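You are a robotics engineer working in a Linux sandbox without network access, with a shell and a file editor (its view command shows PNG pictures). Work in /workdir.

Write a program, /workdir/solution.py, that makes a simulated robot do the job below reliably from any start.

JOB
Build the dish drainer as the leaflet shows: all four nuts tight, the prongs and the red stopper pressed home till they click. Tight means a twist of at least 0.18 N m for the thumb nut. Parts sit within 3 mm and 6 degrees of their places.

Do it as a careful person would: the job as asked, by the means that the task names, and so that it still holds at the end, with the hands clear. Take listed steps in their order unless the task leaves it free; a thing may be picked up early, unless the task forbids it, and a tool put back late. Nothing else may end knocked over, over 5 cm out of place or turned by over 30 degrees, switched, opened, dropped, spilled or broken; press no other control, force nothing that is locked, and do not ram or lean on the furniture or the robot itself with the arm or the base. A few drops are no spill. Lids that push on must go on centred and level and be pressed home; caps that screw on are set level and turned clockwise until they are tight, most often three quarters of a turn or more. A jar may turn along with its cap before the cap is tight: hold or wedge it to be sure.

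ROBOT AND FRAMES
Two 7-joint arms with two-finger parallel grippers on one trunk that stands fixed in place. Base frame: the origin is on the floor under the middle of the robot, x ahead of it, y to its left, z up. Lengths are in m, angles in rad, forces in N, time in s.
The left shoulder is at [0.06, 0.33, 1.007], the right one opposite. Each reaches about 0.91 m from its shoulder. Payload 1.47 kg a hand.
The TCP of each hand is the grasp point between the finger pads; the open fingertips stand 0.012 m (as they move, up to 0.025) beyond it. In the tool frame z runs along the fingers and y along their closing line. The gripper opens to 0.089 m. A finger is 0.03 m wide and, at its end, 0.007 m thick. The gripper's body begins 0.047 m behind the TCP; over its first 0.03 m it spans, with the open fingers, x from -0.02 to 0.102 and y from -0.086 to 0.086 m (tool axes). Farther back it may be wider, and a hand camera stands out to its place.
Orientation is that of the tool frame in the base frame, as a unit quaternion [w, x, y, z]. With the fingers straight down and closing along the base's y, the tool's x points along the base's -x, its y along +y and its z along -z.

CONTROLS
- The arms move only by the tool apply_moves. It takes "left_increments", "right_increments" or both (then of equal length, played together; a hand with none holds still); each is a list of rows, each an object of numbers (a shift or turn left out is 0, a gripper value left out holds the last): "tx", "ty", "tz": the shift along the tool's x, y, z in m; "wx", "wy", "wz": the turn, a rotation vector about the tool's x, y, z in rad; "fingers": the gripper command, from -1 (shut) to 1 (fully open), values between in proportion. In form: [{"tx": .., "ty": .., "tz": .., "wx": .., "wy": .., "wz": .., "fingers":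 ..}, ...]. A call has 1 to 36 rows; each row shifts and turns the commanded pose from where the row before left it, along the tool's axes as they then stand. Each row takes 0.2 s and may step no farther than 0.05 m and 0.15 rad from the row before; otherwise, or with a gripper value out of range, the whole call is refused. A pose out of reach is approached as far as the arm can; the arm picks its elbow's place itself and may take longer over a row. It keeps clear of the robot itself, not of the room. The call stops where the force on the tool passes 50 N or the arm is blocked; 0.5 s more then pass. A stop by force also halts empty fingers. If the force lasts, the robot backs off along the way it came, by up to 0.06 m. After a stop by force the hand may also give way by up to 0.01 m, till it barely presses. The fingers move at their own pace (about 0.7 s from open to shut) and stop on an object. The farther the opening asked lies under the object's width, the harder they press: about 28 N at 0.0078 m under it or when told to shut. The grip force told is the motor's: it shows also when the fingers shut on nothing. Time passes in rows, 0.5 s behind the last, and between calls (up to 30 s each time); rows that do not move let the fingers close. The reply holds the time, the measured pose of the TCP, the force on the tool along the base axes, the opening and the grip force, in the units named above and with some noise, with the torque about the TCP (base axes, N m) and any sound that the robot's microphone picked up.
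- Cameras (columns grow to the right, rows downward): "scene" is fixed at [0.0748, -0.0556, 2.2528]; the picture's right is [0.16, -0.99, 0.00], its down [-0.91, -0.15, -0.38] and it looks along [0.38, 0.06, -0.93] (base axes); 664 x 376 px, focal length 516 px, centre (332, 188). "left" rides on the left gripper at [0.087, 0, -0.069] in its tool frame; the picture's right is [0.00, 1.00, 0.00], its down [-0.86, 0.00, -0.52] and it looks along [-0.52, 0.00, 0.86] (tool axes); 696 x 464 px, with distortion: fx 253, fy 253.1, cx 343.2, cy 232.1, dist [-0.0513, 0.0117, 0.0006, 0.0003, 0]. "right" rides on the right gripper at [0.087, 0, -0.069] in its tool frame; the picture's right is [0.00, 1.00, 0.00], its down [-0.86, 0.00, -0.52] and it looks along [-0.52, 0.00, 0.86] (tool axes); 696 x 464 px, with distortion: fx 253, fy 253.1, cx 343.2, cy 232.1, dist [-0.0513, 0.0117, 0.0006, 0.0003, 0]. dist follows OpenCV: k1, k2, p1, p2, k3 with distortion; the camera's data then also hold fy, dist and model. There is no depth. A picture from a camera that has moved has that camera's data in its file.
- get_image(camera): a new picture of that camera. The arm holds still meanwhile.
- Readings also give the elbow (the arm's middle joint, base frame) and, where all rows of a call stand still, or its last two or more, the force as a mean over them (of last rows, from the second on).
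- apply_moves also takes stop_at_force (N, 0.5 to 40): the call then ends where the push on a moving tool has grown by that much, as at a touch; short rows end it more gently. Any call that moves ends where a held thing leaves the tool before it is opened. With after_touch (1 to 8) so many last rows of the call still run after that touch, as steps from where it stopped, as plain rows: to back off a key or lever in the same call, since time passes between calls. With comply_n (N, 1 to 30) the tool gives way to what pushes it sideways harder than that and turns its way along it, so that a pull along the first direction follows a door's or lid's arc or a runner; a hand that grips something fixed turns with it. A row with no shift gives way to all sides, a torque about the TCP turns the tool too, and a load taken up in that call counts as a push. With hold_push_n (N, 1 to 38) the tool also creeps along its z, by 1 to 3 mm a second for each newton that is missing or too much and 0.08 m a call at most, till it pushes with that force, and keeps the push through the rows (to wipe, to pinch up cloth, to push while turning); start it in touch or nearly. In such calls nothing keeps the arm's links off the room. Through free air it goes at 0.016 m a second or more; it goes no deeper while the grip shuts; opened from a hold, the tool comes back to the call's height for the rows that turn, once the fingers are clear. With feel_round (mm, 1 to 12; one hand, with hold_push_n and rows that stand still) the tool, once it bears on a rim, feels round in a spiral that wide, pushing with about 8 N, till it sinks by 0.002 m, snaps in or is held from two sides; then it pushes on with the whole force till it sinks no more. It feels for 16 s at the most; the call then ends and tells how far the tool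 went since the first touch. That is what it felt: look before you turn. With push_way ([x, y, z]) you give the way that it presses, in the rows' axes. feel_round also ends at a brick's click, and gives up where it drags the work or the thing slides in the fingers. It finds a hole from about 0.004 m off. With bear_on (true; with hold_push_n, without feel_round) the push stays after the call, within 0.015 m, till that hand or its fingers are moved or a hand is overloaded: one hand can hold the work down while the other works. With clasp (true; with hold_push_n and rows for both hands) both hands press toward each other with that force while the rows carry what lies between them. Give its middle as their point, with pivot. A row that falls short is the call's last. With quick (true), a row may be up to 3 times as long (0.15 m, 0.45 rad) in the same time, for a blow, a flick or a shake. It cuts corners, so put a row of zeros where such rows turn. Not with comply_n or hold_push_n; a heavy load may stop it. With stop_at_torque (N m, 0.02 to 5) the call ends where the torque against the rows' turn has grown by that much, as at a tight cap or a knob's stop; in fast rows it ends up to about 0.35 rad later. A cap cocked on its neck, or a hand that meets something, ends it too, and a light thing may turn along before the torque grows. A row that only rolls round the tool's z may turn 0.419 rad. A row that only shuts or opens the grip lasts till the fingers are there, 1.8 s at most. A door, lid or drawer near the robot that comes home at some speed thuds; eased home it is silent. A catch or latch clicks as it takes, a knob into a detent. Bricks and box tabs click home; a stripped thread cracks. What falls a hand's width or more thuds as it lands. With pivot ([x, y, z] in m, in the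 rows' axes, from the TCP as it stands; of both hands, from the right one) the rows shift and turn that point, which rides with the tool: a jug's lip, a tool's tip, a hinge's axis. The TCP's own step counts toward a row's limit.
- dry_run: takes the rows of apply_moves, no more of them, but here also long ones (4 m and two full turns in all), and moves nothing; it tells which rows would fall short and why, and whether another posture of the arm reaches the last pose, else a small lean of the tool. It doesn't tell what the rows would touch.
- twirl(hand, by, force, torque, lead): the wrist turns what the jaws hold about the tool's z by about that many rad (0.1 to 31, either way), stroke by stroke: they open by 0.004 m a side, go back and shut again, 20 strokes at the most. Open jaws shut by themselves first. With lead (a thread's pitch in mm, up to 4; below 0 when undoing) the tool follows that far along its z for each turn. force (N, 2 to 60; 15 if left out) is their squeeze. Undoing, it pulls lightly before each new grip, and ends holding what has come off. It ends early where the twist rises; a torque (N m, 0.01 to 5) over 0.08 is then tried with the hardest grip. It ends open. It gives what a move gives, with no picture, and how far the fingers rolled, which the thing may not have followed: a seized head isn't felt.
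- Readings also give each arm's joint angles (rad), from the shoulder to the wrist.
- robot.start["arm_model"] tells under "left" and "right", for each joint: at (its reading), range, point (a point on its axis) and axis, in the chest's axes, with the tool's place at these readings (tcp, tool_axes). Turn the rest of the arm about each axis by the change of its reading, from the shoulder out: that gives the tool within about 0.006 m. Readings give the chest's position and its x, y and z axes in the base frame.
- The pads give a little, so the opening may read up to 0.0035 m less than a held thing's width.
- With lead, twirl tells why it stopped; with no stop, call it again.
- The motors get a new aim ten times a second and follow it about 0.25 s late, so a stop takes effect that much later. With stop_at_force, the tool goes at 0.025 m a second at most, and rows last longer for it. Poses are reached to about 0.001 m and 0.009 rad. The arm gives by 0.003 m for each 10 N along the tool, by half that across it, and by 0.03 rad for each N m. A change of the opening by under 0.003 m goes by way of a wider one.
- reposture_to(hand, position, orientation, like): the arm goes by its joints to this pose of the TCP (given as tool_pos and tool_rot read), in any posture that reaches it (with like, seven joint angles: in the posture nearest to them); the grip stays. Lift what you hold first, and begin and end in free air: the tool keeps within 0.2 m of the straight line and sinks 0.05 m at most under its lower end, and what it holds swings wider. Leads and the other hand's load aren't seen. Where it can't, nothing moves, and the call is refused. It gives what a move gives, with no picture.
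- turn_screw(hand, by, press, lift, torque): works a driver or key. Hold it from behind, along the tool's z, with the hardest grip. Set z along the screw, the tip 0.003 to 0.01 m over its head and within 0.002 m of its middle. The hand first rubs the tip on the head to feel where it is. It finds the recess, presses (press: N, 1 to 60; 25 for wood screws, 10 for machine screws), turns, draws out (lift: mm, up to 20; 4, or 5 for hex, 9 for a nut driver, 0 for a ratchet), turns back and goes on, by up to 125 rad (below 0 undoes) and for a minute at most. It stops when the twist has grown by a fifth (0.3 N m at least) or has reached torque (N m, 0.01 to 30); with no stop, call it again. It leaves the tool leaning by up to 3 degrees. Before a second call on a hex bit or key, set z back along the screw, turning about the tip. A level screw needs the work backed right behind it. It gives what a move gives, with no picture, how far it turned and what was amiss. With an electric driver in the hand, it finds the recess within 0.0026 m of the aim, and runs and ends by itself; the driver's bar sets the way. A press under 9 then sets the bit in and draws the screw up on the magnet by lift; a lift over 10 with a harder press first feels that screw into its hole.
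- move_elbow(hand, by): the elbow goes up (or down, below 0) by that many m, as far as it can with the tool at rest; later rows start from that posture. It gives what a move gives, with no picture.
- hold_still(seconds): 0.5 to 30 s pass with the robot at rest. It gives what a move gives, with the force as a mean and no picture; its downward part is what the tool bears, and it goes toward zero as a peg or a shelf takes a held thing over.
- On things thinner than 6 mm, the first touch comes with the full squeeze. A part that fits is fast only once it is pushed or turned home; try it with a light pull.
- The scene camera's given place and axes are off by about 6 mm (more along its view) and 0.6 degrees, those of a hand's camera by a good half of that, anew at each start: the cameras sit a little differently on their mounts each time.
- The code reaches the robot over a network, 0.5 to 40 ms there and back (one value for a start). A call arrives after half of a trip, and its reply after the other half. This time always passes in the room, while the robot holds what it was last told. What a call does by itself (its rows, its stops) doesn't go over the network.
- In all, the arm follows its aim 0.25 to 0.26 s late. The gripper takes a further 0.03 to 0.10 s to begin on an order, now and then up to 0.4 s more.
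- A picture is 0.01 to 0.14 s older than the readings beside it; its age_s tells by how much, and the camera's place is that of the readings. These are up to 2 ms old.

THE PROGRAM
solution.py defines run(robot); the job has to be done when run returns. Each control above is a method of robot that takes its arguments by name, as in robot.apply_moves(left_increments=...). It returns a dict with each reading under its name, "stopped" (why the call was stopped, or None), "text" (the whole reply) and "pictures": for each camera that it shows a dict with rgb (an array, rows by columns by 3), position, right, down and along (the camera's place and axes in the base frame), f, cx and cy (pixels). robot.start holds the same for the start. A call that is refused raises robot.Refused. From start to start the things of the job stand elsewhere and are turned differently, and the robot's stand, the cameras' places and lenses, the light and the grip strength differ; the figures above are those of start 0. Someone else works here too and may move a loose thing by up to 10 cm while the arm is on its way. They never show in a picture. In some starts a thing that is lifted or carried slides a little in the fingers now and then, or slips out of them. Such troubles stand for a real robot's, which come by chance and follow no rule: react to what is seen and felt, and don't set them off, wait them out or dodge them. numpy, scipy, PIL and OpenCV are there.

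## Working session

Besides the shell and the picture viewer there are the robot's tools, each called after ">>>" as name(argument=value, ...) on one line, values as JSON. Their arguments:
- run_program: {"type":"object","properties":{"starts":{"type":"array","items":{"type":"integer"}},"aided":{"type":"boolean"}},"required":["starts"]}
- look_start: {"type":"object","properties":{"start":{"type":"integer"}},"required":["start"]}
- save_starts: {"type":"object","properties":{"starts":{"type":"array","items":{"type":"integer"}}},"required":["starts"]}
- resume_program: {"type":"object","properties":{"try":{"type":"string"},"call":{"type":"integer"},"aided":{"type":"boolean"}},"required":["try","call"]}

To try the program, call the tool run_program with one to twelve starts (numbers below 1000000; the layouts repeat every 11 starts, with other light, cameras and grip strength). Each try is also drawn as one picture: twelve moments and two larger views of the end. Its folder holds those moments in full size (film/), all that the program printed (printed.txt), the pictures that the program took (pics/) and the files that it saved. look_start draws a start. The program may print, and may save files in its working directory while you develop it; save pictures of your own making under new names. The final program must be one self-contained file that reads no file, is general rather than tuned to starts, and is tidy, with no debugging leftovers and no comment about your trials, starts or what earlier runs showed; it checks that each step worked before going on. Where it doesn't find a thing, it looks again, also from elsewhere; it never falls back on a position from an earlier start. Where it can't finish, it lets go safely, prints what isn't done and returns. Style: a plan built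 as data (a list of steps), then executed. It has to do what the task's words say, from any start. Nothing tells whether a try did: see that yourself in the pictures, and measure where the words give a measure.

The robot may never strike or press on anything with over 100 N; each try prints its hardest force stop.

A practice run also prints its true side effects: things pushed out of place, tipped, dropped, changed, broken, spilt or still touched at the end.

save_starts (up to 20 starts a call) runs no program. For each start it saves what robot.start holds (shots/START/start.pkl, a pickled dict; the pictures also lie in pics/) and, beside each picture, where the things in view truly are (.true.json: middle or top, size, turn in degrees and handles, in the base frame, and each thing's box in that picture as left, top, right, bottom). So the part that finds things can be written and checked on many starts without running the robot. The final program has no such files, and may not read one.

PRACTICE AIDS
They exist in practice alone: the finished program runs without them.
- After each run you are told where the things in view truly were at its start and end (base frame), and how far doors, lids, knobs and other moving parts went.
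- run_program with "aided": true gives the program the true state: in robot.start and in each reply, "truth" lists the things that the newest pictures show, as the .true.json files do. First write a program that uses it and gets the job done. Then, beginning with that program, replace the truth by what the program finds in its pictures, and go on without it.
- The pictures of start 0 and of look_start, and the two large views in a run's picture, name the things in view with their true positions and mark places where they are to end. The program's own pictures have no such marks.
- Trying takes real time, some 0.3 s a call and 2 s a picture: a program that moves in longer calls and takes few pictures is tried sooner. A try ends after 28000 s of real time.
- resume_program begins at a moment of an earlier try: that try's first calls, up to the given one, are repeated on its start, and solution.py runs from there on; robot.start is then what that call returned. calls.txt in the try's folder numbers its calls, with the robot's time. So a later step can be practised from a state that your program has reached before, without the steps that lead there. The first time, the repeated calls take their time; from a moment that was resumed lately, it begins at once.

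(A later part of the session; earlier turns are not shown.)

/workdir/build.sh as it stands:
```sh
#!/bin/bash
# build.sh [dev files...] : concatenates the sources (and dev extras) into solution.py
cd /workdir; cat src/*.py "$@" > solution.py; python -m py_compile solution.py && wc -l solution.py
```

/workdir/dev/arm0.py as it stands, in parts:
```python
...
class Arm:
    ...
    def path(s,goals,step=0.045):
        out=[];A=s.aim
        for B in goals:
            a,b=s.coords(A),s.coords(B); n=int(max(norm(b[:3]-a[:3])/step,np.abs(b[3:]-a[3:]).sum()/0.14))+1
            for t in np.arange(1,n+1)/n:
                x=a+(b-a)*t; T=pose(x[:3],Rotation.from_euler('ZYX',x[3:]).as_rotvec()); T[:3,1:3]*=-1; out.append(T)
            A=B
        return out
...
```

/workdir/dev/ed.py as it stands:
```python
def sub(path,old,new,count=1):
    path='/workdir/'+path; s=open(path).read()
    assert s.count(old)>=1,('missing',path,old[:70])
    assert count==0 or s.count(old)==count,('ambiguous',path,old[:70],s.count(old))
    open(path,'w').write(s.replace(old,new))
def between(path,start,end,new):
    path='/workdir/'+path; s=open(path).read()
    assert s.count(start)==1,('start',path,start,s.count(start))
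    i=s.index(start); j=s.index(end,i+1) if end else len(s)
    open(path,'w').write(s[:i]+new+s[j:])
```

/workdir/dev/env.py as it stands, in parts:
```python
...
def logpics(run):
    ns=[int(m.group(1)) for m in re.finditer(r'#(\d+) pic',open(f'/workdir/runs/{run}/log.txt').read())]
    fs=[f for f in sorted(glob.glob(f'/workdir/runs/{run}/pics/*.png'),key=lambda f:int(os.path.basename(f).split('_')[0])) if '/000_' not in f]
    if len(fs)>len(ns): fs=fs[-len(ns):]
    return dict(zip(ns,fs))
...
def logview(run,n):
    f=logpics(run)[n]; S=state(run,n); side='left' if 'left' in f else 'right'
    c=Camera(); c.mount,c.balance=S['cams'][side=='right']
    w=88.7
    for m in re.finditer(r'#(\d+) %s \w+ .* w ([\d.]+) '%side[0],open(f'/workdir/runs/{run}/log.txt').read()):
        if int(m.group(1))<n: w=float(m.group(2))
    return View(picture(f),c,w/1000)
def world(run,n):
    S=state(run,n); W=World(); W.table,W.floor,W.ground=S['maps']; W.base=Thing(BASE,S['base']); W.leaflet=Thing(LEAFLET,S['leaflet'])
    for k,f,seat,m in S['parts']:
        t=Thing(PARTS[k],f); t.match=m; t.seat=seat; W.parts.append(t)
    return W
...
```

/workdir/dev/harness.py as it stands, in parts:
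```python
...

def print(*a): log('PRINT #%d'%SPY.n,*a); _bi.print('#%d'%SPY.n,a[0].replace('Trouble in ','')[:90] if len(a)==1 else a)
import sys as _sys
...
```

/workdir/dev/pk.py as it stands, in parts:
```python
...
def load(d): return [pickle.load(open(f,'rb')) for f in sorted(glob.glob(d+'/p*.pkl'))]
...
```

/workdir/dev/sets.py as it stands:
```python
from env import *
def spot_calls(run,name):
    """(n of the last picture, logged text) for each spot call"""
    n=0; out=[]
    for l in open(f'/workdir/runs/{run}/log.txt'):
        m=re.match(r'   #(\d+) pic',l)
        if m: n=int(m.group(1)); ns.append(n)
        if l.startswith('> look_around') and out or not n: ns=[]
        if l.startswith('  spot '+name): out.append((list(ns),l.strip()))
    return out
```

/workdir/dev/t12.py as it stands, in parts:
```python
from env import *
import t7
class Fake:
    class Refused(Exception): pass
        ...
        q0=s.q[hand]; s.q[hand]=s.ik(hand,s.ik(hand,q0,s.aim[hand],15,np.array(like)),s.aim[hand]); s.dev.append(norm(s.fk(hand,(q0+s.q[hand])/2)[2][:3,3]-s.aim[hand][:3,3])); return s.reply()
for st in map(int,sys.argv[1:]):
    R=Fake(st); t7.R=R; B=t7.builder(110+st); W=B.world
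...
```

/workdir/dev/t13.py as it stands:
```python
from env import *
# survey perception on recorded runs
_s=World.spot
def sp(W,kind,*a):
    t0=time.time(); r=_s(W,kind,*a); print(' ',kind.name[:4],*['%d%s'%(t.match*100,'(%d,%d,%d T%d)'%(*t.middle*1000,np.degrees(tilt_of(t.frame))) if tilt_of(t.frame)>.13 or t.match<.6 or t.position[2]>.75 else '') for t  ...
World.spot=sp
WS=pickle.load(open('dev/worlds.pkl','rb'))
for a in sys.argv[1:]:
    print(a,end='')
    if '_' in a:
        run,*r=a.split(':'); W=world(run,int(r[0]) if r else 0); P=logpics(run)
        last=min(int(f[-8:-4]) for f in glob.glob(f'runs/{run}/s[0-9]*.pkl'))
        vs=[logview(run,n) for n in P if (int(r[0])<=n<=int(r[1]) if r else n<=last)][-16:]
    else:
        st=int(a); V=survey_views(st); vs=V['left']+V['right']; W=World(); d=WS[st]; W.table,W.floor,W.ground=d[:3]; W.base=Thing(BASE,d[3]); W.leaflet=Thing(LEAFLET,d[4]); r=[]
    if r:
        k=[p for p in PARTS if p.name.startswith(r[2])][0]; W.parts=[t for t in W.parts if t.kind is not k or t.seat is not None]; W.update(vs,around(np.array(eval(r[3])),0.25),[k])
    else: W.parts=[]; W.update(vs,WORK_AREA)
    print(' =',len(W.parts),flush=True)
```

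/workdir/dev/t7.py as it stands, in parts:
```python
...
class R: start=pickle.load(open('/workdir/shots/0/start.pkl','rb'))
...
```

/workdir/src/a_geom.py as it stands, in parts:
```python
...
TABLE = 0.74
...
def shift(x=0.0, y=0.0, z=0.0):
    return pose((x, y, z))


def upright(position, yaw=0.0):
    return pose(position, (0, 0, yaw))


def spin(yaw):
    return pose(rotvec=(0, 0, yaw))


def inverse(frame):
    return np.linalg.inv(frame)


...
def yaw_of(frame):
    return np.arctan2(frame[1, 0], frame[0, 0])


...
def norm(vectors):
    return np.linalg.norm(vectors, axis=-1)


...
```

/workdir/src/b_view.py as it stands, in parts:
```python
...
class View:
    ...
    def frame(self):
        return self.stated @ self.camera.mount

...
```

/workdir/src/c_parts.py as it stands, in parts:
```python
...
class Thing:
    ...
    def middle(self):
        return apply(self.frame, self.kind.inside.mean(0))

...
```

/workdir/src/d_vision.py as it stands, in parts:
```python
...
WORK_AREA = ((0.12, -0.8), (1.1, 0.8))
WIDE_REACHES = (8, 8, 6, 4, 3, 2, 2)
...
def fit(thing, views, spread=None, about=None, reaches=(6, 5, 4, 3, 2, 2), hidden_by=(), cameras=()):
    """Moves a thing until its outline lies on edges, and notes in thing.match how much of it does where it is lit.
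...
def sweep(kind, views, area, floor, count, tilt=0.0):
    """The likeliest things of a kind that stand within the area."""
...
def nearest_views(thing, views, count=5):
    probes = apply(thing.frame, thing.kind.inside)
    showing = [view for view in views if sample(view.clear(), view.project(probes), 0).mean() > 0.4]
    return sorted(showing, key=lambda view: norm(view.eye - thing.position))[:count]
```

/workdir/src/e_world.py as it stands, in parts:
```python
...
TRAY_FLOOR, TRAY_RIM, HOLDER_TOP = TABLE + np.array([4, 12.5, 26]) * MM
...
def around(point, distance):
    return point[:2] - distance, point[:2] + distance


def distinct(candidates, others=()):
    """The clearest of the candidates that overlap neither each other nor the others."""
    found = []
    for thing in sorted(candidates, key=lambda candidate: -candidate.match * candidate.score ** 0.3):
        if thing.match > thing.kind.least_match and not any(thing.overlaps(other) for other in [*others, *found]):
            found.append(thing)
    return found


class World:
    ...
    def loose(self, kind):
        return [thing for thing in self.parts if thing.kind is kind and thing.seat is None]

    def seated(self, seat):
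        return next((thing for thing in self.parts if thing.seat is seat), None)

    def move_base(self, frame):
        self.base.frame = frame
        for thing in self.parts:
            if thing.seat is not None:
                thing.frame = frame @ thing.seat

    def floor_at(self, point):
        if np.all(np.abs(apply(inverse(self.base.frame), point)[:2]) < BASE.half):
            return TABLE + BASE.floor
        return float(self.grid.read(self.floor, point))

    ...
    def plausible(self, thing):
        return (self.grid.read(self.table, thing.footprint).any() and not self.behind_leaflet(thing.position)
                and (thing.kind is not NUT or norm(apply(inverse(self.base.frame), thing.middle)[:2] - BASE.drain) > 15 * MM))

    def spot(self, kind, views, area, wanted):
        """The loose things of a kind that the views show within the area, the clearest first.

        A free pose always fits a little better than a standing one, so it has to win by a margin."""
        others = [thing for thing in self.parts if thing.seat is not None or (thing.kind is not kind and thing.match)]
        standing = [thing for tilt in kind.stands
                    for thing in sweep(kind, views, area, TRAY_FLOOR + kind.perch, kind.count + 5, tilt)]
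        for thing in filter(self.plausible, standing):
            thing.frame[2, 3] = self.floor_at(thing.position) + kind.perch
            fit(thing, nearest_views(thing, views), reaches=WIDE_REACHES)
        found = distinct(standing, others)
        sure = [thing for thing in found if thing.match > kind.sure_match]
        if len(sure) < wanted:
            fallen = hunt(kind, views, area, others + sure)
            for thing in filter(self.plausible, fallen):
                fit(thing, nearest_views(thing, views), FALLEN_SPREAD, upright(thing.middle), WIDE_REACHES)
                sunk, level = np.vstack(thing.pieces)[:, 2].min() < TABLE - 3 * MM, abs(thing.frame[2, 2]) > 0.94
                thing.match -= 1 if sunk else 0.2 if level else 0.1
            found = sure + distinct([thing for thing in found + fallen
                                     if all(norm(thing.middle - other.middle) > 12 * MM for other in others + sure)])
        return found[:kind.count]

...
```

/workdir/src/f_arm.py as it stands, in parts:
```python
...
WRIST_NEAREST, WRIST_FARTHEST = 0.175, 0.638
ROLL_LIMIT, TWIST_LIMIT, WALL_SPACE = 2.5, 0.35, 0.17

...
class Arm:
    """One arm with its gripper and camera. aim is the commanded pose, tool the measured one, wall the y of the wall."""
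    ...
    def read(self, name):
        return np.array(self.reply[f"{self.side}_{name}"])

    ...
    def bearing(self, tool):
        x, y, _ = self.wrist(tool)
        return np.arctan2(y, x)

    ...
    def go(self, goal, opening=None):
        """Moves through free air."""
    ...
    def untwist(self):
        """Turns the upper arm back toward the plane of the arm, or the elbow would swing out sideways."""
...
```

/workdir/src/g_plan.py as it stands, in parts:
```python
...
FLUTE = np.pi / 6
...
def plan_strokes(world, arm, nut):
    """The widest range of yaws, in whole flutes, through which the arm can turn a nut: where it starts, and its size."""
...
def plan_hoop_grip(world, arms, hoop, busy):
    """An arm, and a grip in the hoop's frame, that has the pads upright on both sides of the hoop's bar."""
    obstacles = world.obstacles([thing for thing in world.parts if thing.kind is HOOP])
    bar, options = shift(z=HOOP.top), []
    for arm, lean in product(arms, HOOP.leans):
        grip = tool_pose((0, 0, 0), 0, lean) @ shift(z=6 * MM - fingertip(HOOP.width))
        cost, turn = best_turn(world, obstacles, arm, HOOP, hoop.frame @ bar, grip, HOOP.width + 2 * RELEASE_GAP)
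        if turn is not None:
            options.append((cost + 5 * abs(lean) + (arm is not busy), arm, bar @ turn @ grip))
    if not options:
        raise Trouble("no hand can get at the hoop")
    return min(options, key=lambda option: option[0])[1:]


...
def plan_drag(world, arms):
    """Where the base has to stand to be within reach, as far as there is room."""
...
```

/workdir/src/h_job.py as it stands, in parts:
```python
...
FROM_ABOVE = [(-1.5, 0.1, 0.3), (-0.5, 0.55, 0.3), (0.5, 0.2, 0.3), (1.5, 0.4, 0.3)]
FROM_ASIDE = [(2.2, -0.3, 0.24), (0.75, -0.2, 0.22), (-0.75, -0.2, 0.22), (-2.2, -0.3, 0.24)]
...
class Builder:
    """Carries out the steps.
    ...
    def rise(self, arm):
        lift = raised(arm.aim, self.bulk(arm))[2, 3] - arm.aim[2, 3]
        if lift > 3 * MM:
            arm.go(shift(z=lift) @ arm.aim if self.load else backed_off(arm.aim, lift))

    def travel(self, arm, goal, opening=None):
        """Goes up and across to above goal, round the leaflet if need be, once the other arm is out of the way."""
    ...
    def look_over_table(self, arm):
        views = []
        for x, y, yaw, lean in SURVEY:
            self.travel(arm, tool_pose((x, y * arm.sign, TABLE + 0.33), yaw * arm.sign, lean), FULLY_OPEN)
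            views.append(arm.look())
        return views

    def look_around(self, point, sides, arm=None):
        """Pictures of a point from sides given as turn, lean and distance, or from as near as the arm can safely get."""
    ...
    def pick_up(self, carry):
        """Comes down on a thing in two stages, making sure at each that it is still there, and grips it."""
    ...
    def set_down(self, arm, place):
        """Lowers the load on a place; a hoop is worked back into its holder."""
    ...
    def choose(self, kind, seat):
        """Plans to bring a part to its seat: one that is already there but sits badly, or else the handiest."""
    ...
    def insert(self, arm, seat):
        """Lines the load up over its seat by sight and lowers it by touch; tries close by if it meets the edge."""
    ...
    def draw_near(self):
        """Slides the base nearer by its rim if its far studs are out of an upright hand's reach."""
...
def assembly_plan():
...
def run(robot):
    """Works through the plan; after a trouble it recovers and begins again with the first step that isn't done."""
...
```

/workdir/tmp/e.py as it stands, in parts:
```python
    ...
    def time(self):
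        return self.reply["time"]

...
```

```bash
cd /workdir && sed -i 's/shift(z=6 \* MM - fingertip(HOOP.width))/shift(z=5.5 * MM - fingertip(HOOP.width))/' src/g_plan.py && python - <<'E'
s=open('/workdir/dev/t12.py').read()
i=s.index('for st in map')
open('/workdir/dev/fake.py','w').write(s[:i].replace('import t7\n','')+'''
def simbuilder(run):
    st=int(run.split('start')[1])%11; R=Fake(st); B=Builder(R); B.world=W=world(run,0); W.base.match=1; B.gather=W.loose
    for t in W.parts:
        if t.kind in (STOPPER,NUT) and not (st==6 and t.kind is STOPPER): t.frame=upright((*t.middle[:2],W.floor_at(t.middle)))
    Arm.look=lambda s:None
    for arm in B.arms:
        inward = spin(-arm.sign * max(arm.sign * arm.bearing(arm.aim) + 0.1, 0))
        ahead = shift(*arm.shoulder) @ inward @ shift(*-arm.shoulder) @ arm.aim
        arm.go(shift(z=arm.rest[2, 3] - ahead[2, 3]) @ ahead); arm.go(arm.rest); arm.untwist(); arm.wall=W.wall
    B.out=[]
    def visit(a,tool): B.travel(a,tool); a.go(tool); B.rise(a)
    def pick(c):
        R.tag=c.thing.kind.name; visit(c.arm,c.thing.frame@c.grip); B.load=c.thing; B.hold=inverse(c.grip); l=10*np.arcsin((c.target@c.grip)[2,0])
        B.out.append('%s%s%.0f'%(c.thing.kind.name[0],c.arm.side[0].upper(),c.cost)+('/%.0f'%l if abs(l)>.1 else ''))
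    def down(a,p,aside=True):
        visit(a,p@inverse(B.hold)); B.load.frame=shift(z=-.004*aside)@p; B.load=None
        if aside: B.out.append('>%d,%d'%tuple(p[:2,3]*100))
    B.pick_up=pick; B.set_down=down; B.visit=visit
    return R,B
def report(R,B):
    W=B.world; rr=[r for r in R.rec if r[0]=='right']; w=min(rr,key=lambda r:r[3][3:,1].min()); Q=np.abs([r[2] for r in R.rec])
    near=.002*W.table.any(0).argmax()
    def gap(r):
        P=np.vstack([np.linspace(a,b,8) for a,b in zip(r[3][3:],np.vstack([r[3][4:],r[4]]))]); return norm(P-np.c_[np.clip(P[:,0],near-.4,near+.08),0*P[:,0]+W.wall+.07,np.minimum(P[:,2],1.21)]).min()
    g=min(rr[12:],key=gap)
    return 'gap %.2f %s'%(gap(g),g[1]),'qmax',Q.max(0)[[0,2,4,6]].round(1),'j6 %.2f'%Q[:,5].min()
''')
open('/workdir/dev/t12.py','w').write('''from fake import *
for st in sys.argv[1:]:
    t0=time.time(); R,B=simbuilder('017_start'+st); W=B.world
    R.tag='survey'
    for a in B.arms: B.look_over_table(a)
    R.tag='around'
    for a in B.arms[::-1]: B.look_around(W.base.position,FROM_ABOVE,a)
    R.tag='examine'
    for k in (STOPPER,GREEN_CUP,PINK_CUP): B.out.append('v%d'%len(B.look_around(W.loose(k)[0].middle,FROM_ABOVE+FROM_ASIDE)))
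    goal=plan_drag(W,B.arms)
    class Stop(Exception): pass
    def cb(v): raise Stop
    B.check_base=cb
    try: B.draw_near()
    except Stop: W.move_base(goal); B.out.append('drag')
    for s in assembly_plan()[2:-8]:
      try:
        if s.action is Builder.fit_part:
            c=B.choose(*s.arguments); B.pick_up(c); B.set_down(c.arm,c.target,False); c.thing.seat=s.arguments[1]
        elif s.action is Builder.tighten:
            nut=W.seated(*s.arguments); a=max(B.arms,key=lambda arm: plan_strokes(W, arm, nut)[1] + 0.6 * (arm is B.busy)); p,r=plan_strokes(W,a,nut); B.visit(a,p); B.out[-1]+='t%d'%round(r/FLUTE)
        else:
            h=W.seated(*s.arguments); a,g=plan_hoop_grip(W,B.arms,h,B.busy); B.visit(a,h.frame@g); B.out[-1]+=a.side[0]+('%.0f'%(10*g[2,0]) if abs(g[2,0])>.01 else '')
      except Trouble as e: B.out.append('FAIL '+str(e))
    print(st,*B.out,*report(R,B),'%ds'%(time.time()-t0),flush=True)
''')
E
cd dev; (python t12.py 154 156 158 160 162 164 > ../tmp/o1 2>&1 & python t12.py 155 157 159 161 163 > ../tmp/o2 2>&1; wait); cat ../tmp/o1 ../tmp/o2
```

```text
154 v8 v8 v8 drag rL1/2 rL1 nR1t9 nL0t9 nR1/2t9 nL3/6t9 hR0 hR1 hR1 hR1 hR1 hR1 sR0 gR0 pR0 pL0 pL0 pL0lllllr gap 0.09 examine qmax [1.1 0.6 1.5 2.6] j6 0.12 19s
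156 v8 v8 v8 rL1 rL1 nL1t9 nL1t9 nL2/3t9 nL2/3t9 hR1 hR1 hR1 hR1 hR1 hR1 sR0 gR0 pR2/6 pL0 pL0 pL0llllll gap 0.08 examine qmax [1.1 0.6 1.3 2.9] j6 0.29 18s
158 v8 v8 v8 gR0 >55,-31 drag rL2/2 rL1 nL0t9 nL2/3t9 nL1t9 nL1t9 hR1/3 hR3 hR2 hR2 hR2 hR2 sR1 gR0/2 pR0 pL0 pL0 pL2/6llllll gap 0.09 examine qmax [0.9 0.6 1.5 2.7] j6 0.16 17s
160 v8 v8 v8 pR0 >51,-33 drag rL2/2 rL1 nL0t9 nL2/3t9 nL1t9 nL1t9 hR0 hR1 hR1 hR1 hR1 hR1 sR2/10 >67,-29 sR0 gR0 pR0 pL0 pL0 pL0l1lllll gap 0.15 examine qmax [1.  0.6 0.9 2.7] j6 0.44 18s
162 v8 v8 v8 rL1 rL1 nL0t9 nL1/1t9 nL0t9 nL1t9 hL1/1 hR2 hR2 hR1 hR1 hR1 sR0 gR0 pR0 pL0 pL0 pL0/1llllll gap 0.09 examine qmax [1.  0.6 0.7 2.6] j6 0.31 14s
164 v8 v8 v8 drag rL1/2 FAIL no loose rail was found nL0t9 nL2/3t9 nL2/-3t9 nL2/-3t9 hR1/1 hR2 hR2 hR1 hR1 hR1 sR3/4 gR0 pR0 pL0 pL0 pL2/6llllll gap 0.09 examine qmax [1.1 0.6 1.5 2.7] j6 0.21 23s
155 v8 v8 v8 pR0 >55,-33 drag rR3/3 rL0 nL1/2t9 nL3/6t9 nL0t9 nL2/4t9 hR1/1 hR2 hR2 hR2 hR4/1 hR4 sR0 gR1/4 pR0 pR0 pL0 pL2/6rrrrrr gap 0.10 examine qmax [0.9 0.6 1.7 2.7] j6 0.19 18s
157 v8 v8 v8 rL1 rL1 nL0t9 nL0t9 nL1t9 nL1t9 hR0 hR1 hR1 hR1 hR1 hR2 sR0 gR0/2 pR0 pL0 pL0 pL1/3llllll gap 0.08 examine qmax [1.4 0.8 0.8 2.4] j6 0.30 19s
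159 v8 v8 v8 rL1 rL1/1 nL0t9 nL1t9 nL0t9 nL1/1t9 hR1/1 hR1 hR1 hR1 hR1 hR1 sR2 gR0 pL0 pL0 pL0 pL1/3llllll gap 0.09 examine qmax [1.1 0.6 0.8 2.7] j6 0.35 16s
Traceback (most recent call last):
  File "/workdir/dev/t12.py", line 21, in <module>
    nut=W.seated(*s.arguments); a=max(B.arms,key=lambda arm: plan_strokes(W, arm, nut)[1] + 0.6 * (arm is B.busy)); p,r=plan_strokes(W,a,nut); B.visit(a,p); B.out[-1]+='t%d'%round(r/FLUTE)
                                  ~~~^^^^^^^^^^^^^^^^^^^^^^^^^^^^^^^^^^^^^^^^^^^^^^^^^^^^^^^^^^^^^^^^^^^^^^^^^^^^^
  File "/workdir/dev/t12.py", line 21, in <lambda>
    nut=W.seated(*s.arguments); a=max(B.arms,key=lambda arm: plan_strokes(W, arm, nut)[1] + 0.6 * (arm is B.busy)); p,r=plan_strokes(W,a,nut); B.visit(a,p); B.out[-1]+='t%d'%round(r/FLUTE)
                                                             ~~~~~~~~~~~~^^^^^^^^^^^^^
  File "/workdir/src/g_plan.py", line 114, in plan_strokes
    centre = nut.position + (4.5 * MM + fingertip(NUT.width)) * UP
             ^^^^^^^^^^^^
AttributeError: 'NoneType' object has no attribute 'position'
```

```bash
cd /workdir && sed -i 's/WALL_SPACE = 2.5, 0.35, 0.17/WALL_SPACE = 2.5, 0.35, 0.21/' src/f_arm.py; (python dev/t13.py 017_start1{54,56,58,60,62,64} > tmp/o1 2>&1 & python dev/t13.py 017_start1{55,57,59,61,63,65} > tmp/o2 2>&1; wait); cat tmp/o1 tmp/o2 | sed -E 's/ [0-9]+s / /g'
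```

```text
017_start154  rail 98 97  hoop 91 86 88 82 82 78  gree 75  pink 81  pron 98 94 95  stop 91  nut 92 82 81 73 = 18
017_start156  rail 99 99  hoop 98 97 95 97 92 90  gree 97  pink 93  pron 98 98 89  stop 97  nut 92 88 80 81 = 18
017_start158  rail 98 96  hoop 94 95 92 91 90 90  gree 84  pink 88  pron 95 91 88  stop 92  nut 88 84 85 86 = 18
017_start160  rail 97 95  hoop 96 94 93 94 87 89  gree 85  pink 86  pron 93 91 91  stop 81(766,-477,750 T49)  nut 85 81 78 80 = 18
017_start162  rail 98 97  hoop 97 95 95 94 95 89  gree 89  pink 96  pron 97 91 88  stop 92  nut 91 90 88 68 = 18
017_start164  rail 97  hoop 93 92 92 92 93 89  gree 98  pink 68  pron 97 95 92  stop 76(862,-239,750 T49)  nut 90 87 83 78 = 17
017_start155  rail 98 96  hoop 95 97 87 89 84 80  gree 94  pink 90  pron 87 85 71  stop 89  nut 86 86 83 80 = 18
017_start157  rail 95 91  hoop 92 93 91 88 88 84  gree 74  pink 95  pron 95 98 88  stop 83(329,-539,750 T57)  nut 90 82 78 64 = 18
017_start159  rail 98 98  hoop 97 96 96 90 89 88  gree 95  pink 84  pron 98 88 88  stop 76(713,-294,749 T48)  nut 92 91 88 79 = 18
017_start161  rail 97 95  hoop 94 92 94 93 90 87  gree 96  pink 78  pron 92 87 86  stop 73  nut 89 86 80 71 = 18
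017_start163  rail 98 98  hoop 91 94 97 92 90 89  gree 86  pink 86  pron 97 90 88  stop 94  nut 88 82 81 78 = 18
017_start165  rail 96 96  hoop 91 90 88 88 88 85  gree 83  pink 82  pron 97 95 92  stop 89  nut 93 87 78 73 = 18
```

```bash
cd /workdir && sed -i 's/-candidate.match \* candidate.score \*\* 0.3/-candidate.match * min(candidate.score, 0.7) ** 0.3/' src/e_world.py; grep "spot rail" runs/017_start164/log.txt; cat > tmp/v1.py <<'E'
import sys; sys.path.insert(0,'/workdir/dev')
from sets import *
run='017_start164'; W=world(run,0); vs=[logview(run,n) for n in list(logpics(run))[:16]]
C=sweep(RAIL,vs,WORK_AREA,TRAY_FLOOR,14)
for t in C:
    p=t.position*1000; ok=W.plausible(t); fit(t,nearest_views(t,vs),reaches=WIDE_REACHES); print(p,round(yaw_of(t.frame),2),round(t.score,2),ok,round(t.match,2),t.position*1000)
E
python tmp/v1.py
```

```text
  spot rail [582.4 299.7 742. ] T0 s0.53 m0.77
  spot rail [582.4 298.1 744. ] T0 s0.53 m0.98
  spot rail
  spot rail [415.  308.1 740. ] T0 s0.49 m0.98
[582. 298. 744.] 0.07 0.53 True 0.98 [582.44 298.09 744.  ]
[808. 618. 744.] 1.96 0.46 True 0.26 [809.05 616.04 744.  ]
[824. 594. 744.] 2.05 0.44 True 0.29 [824.61 592.35 744.  ]
[810. 580. 744.] 2.29 0.44 True 0.26 [809.79 580.9  744.  ]
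[792. 606. 744.] 2.3 0.42 True 0.27 [794.42 607.82 744.  ]
[786. 616. 744.] 1.52 0.39 True 0.24 [788.58 615.99 744.  ]
[552. 296. 744.] 0.07 0.38 True 0.66 [552.45 295.97 744.  ]
[782. 586. 744.] 1.43 0.36 True 0.22 [784.16 586.37 744.  ]
[842. 528. 744.] 2.58 0.35 True 0.39 [840.06 526.92 744.  ]
[782. 638. 744.] 2.43 0.34 True 0.25 [780.98 639.4  744.  ]
[868. 510. 744.] 2.59 0.33 True 0.3 [866.62 511.02 744.  ]
[786. 650. 744.] 1.03 0.33 True 0.29 [787.31 651.19 744.  ]
[760. 616. 744.] 2.56 0.33 True 0.19 [759.58 616.57 744.  ]
[750. 614. 744.] 1.88 0.33 True 0.21 [751.48 616.51 744.  ]
```

```bash
cd /workdir && cat > tmp/v1.py <<'E'
import sys; sys.path.insert(0,'/workdir/dev')
from sets import *
run='017_start164'; W=world(run,0); vs=[logview(run,n) for n in list(logpics(run))[:16]]
C=sweep(RAIL,vs,around(np.array([.415,.308]),.04),TRAY_FLOOR,3)
for t in C:
    p=t.position*1000; t.frame[2,3]=W.floor_at(t.position); ok=W.plausible(t); fit(t,nearest_views(t,vs),reaches=WIDE_REACHES); print(p,round(yaw_of(t.frame),2),round(t.score,2),ok,round(t.match,2),t.position*1000)
for z in (.742,.740): print([(round(t.score,2),t.position) for t in sweep(RAIL,vs,WORK_AREA,z,7)])
E
python tmp/v1.py
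```

```text
[417. 304. 744.] 1.63 0.29 True 0.93 [413.87 307.85 740.  ]
[419. 274. 744.] 1.62 0.24 True 0.63 [415.49 277.84 740.  ]
[443. 284. 744.] 2.2 0.23 True 0.21 [440.22 286.32 740.  ]
[(np.float32(0.46), array([0.58, 0.3 , 0.74])), (np.float32(0.45), array([0.81, 0.62, 0.74])), (np.float32(0.44), array([0.81, 0.58, 0.74])), (np.float32(0.41), array([0.79, 0.6 , 0.74])), (np.float32(0.39), array([0.42, 0.31, 0.74])), (np.float32(0.37), array([0.8 , 0.65, 0.74])), (np.float32(0.37), array([0.79, 0.62, 0.74]))]
[(np.float32(0.45), array([0.41, 0.31, 0.74])), (np.float32(0.44), array([0.81, 0.62, 0.74])), (np.float32(0.44), array([0.83, 0.6 , 0.74])), (np.float32(0.43), array([0.81, 0.58, 0.74])), (np.float32(0.4), array([0.79, 0.61, 0.74])), (np.float32(0.36), array([0.79, 0.62, 0.74])), (np.float32(0.35), array([0.78, 0.6 , 0.74]))]
```

```bash
cd /workdir && cat > tmp/e.py <<'E'
import sys; sys.path.insert(0,'/workdir/dev')
from ed import sub, between
sub('src/e_world.py','''        standing = [thing for tilt in kind.stands
                    for thing in sweep(kind, views, area, TRAY_FLOOR + kind.perch, kind.count + 5, tilt)]''','''        standing = [thing for tilt, floor in product(kind.stands, (TABLE, TRAY_FLOOR))
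                    for thing in sweep(kind, views, area, floor + kind.perch, kind.count + 5, tilt)]''')
sub('dev/harness.py',"a[0].replace('Trouble in ','')[:90]","a[0].replace('Trouble in ','').replace('fitting ','').replace('the ','')[:60]")
E
python tmp/e.py; (python dev/t13.py 017_start1{64,57} > tmp/o1 2>&1 & (cd dev; python t12.py 163 156 159 162) > tmp/o2 2>&1; wait); cat tmp/o1 tmp/o2; ./build.sh dev/harness.py
```

```text
017_start164  rail 97 93 3s  hoop 93 92 92 92 93 89 14s  gree 98 4s  pink 68 3s  pron 97 95 92 4s  stop 79 14s  nut 90 87 83 79 4s = 18
017_start157  rail 95 91 5s  hoop 91 92 93 88 88 84 14s  gree 74 3s  pink 95 2s  pron 98 95 88 5s  stop 83(329,-539,750 T58) 18s  nut 90 82 79 64 17s = 18
163 v8 v8 v8 gR0 >55,-27 nL0 >55,42 nL0 >61,42 drag rL1 rL1 nL0t9 nL1/1t9 nL0t9 nL0t9 hR1/3 hR3 hR3 hR2 hR2 hR2 sR1/1 gR0/1 pR0 pL0 pL0 pL0llllll gap 0.14 examine qmax [0.9 0.6 0.6 2.7] j6 0.42 20s
156 v8 v8 v8 rL1 rL1 nL1t9 nL1t9 nL2/3t9 nL2/3t9 hR1 hR1 hR1 hR1 hR1 hR1 sR0 gR0/2 pR2/6 pL0 pL0 pL0llllll gap 0.11 prong qmax [1.  0.6 1.3 2.9] j6 0.25 17s
159 v8 v8 v8 rL1 rL1/1 nL0t9 nL1t9 nL0t9 nL1/1t9 hR1/1 hR1 hR1 hR1 hR1 hR1 sR2 gR0/1 pL0 pL0 pL0 pL1/3llllll gap 0.11 around qmax [1.1 0.6 0.8 2.7] j6 0.35 16s
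162 v8 v8 v8 rL1 rL1 nL0t9 nL1/1t9 nL0t9 nL1t9 hL1/1 hR2 hR2 hR1 hR1 hR1 sR0 gR0 pR0/2 pL0 pL0 pL0/1llllll gap 0.13 examine qmax [1.  0.6 0.7 2.6] j6 0.31 18s
1862 solution.py
```

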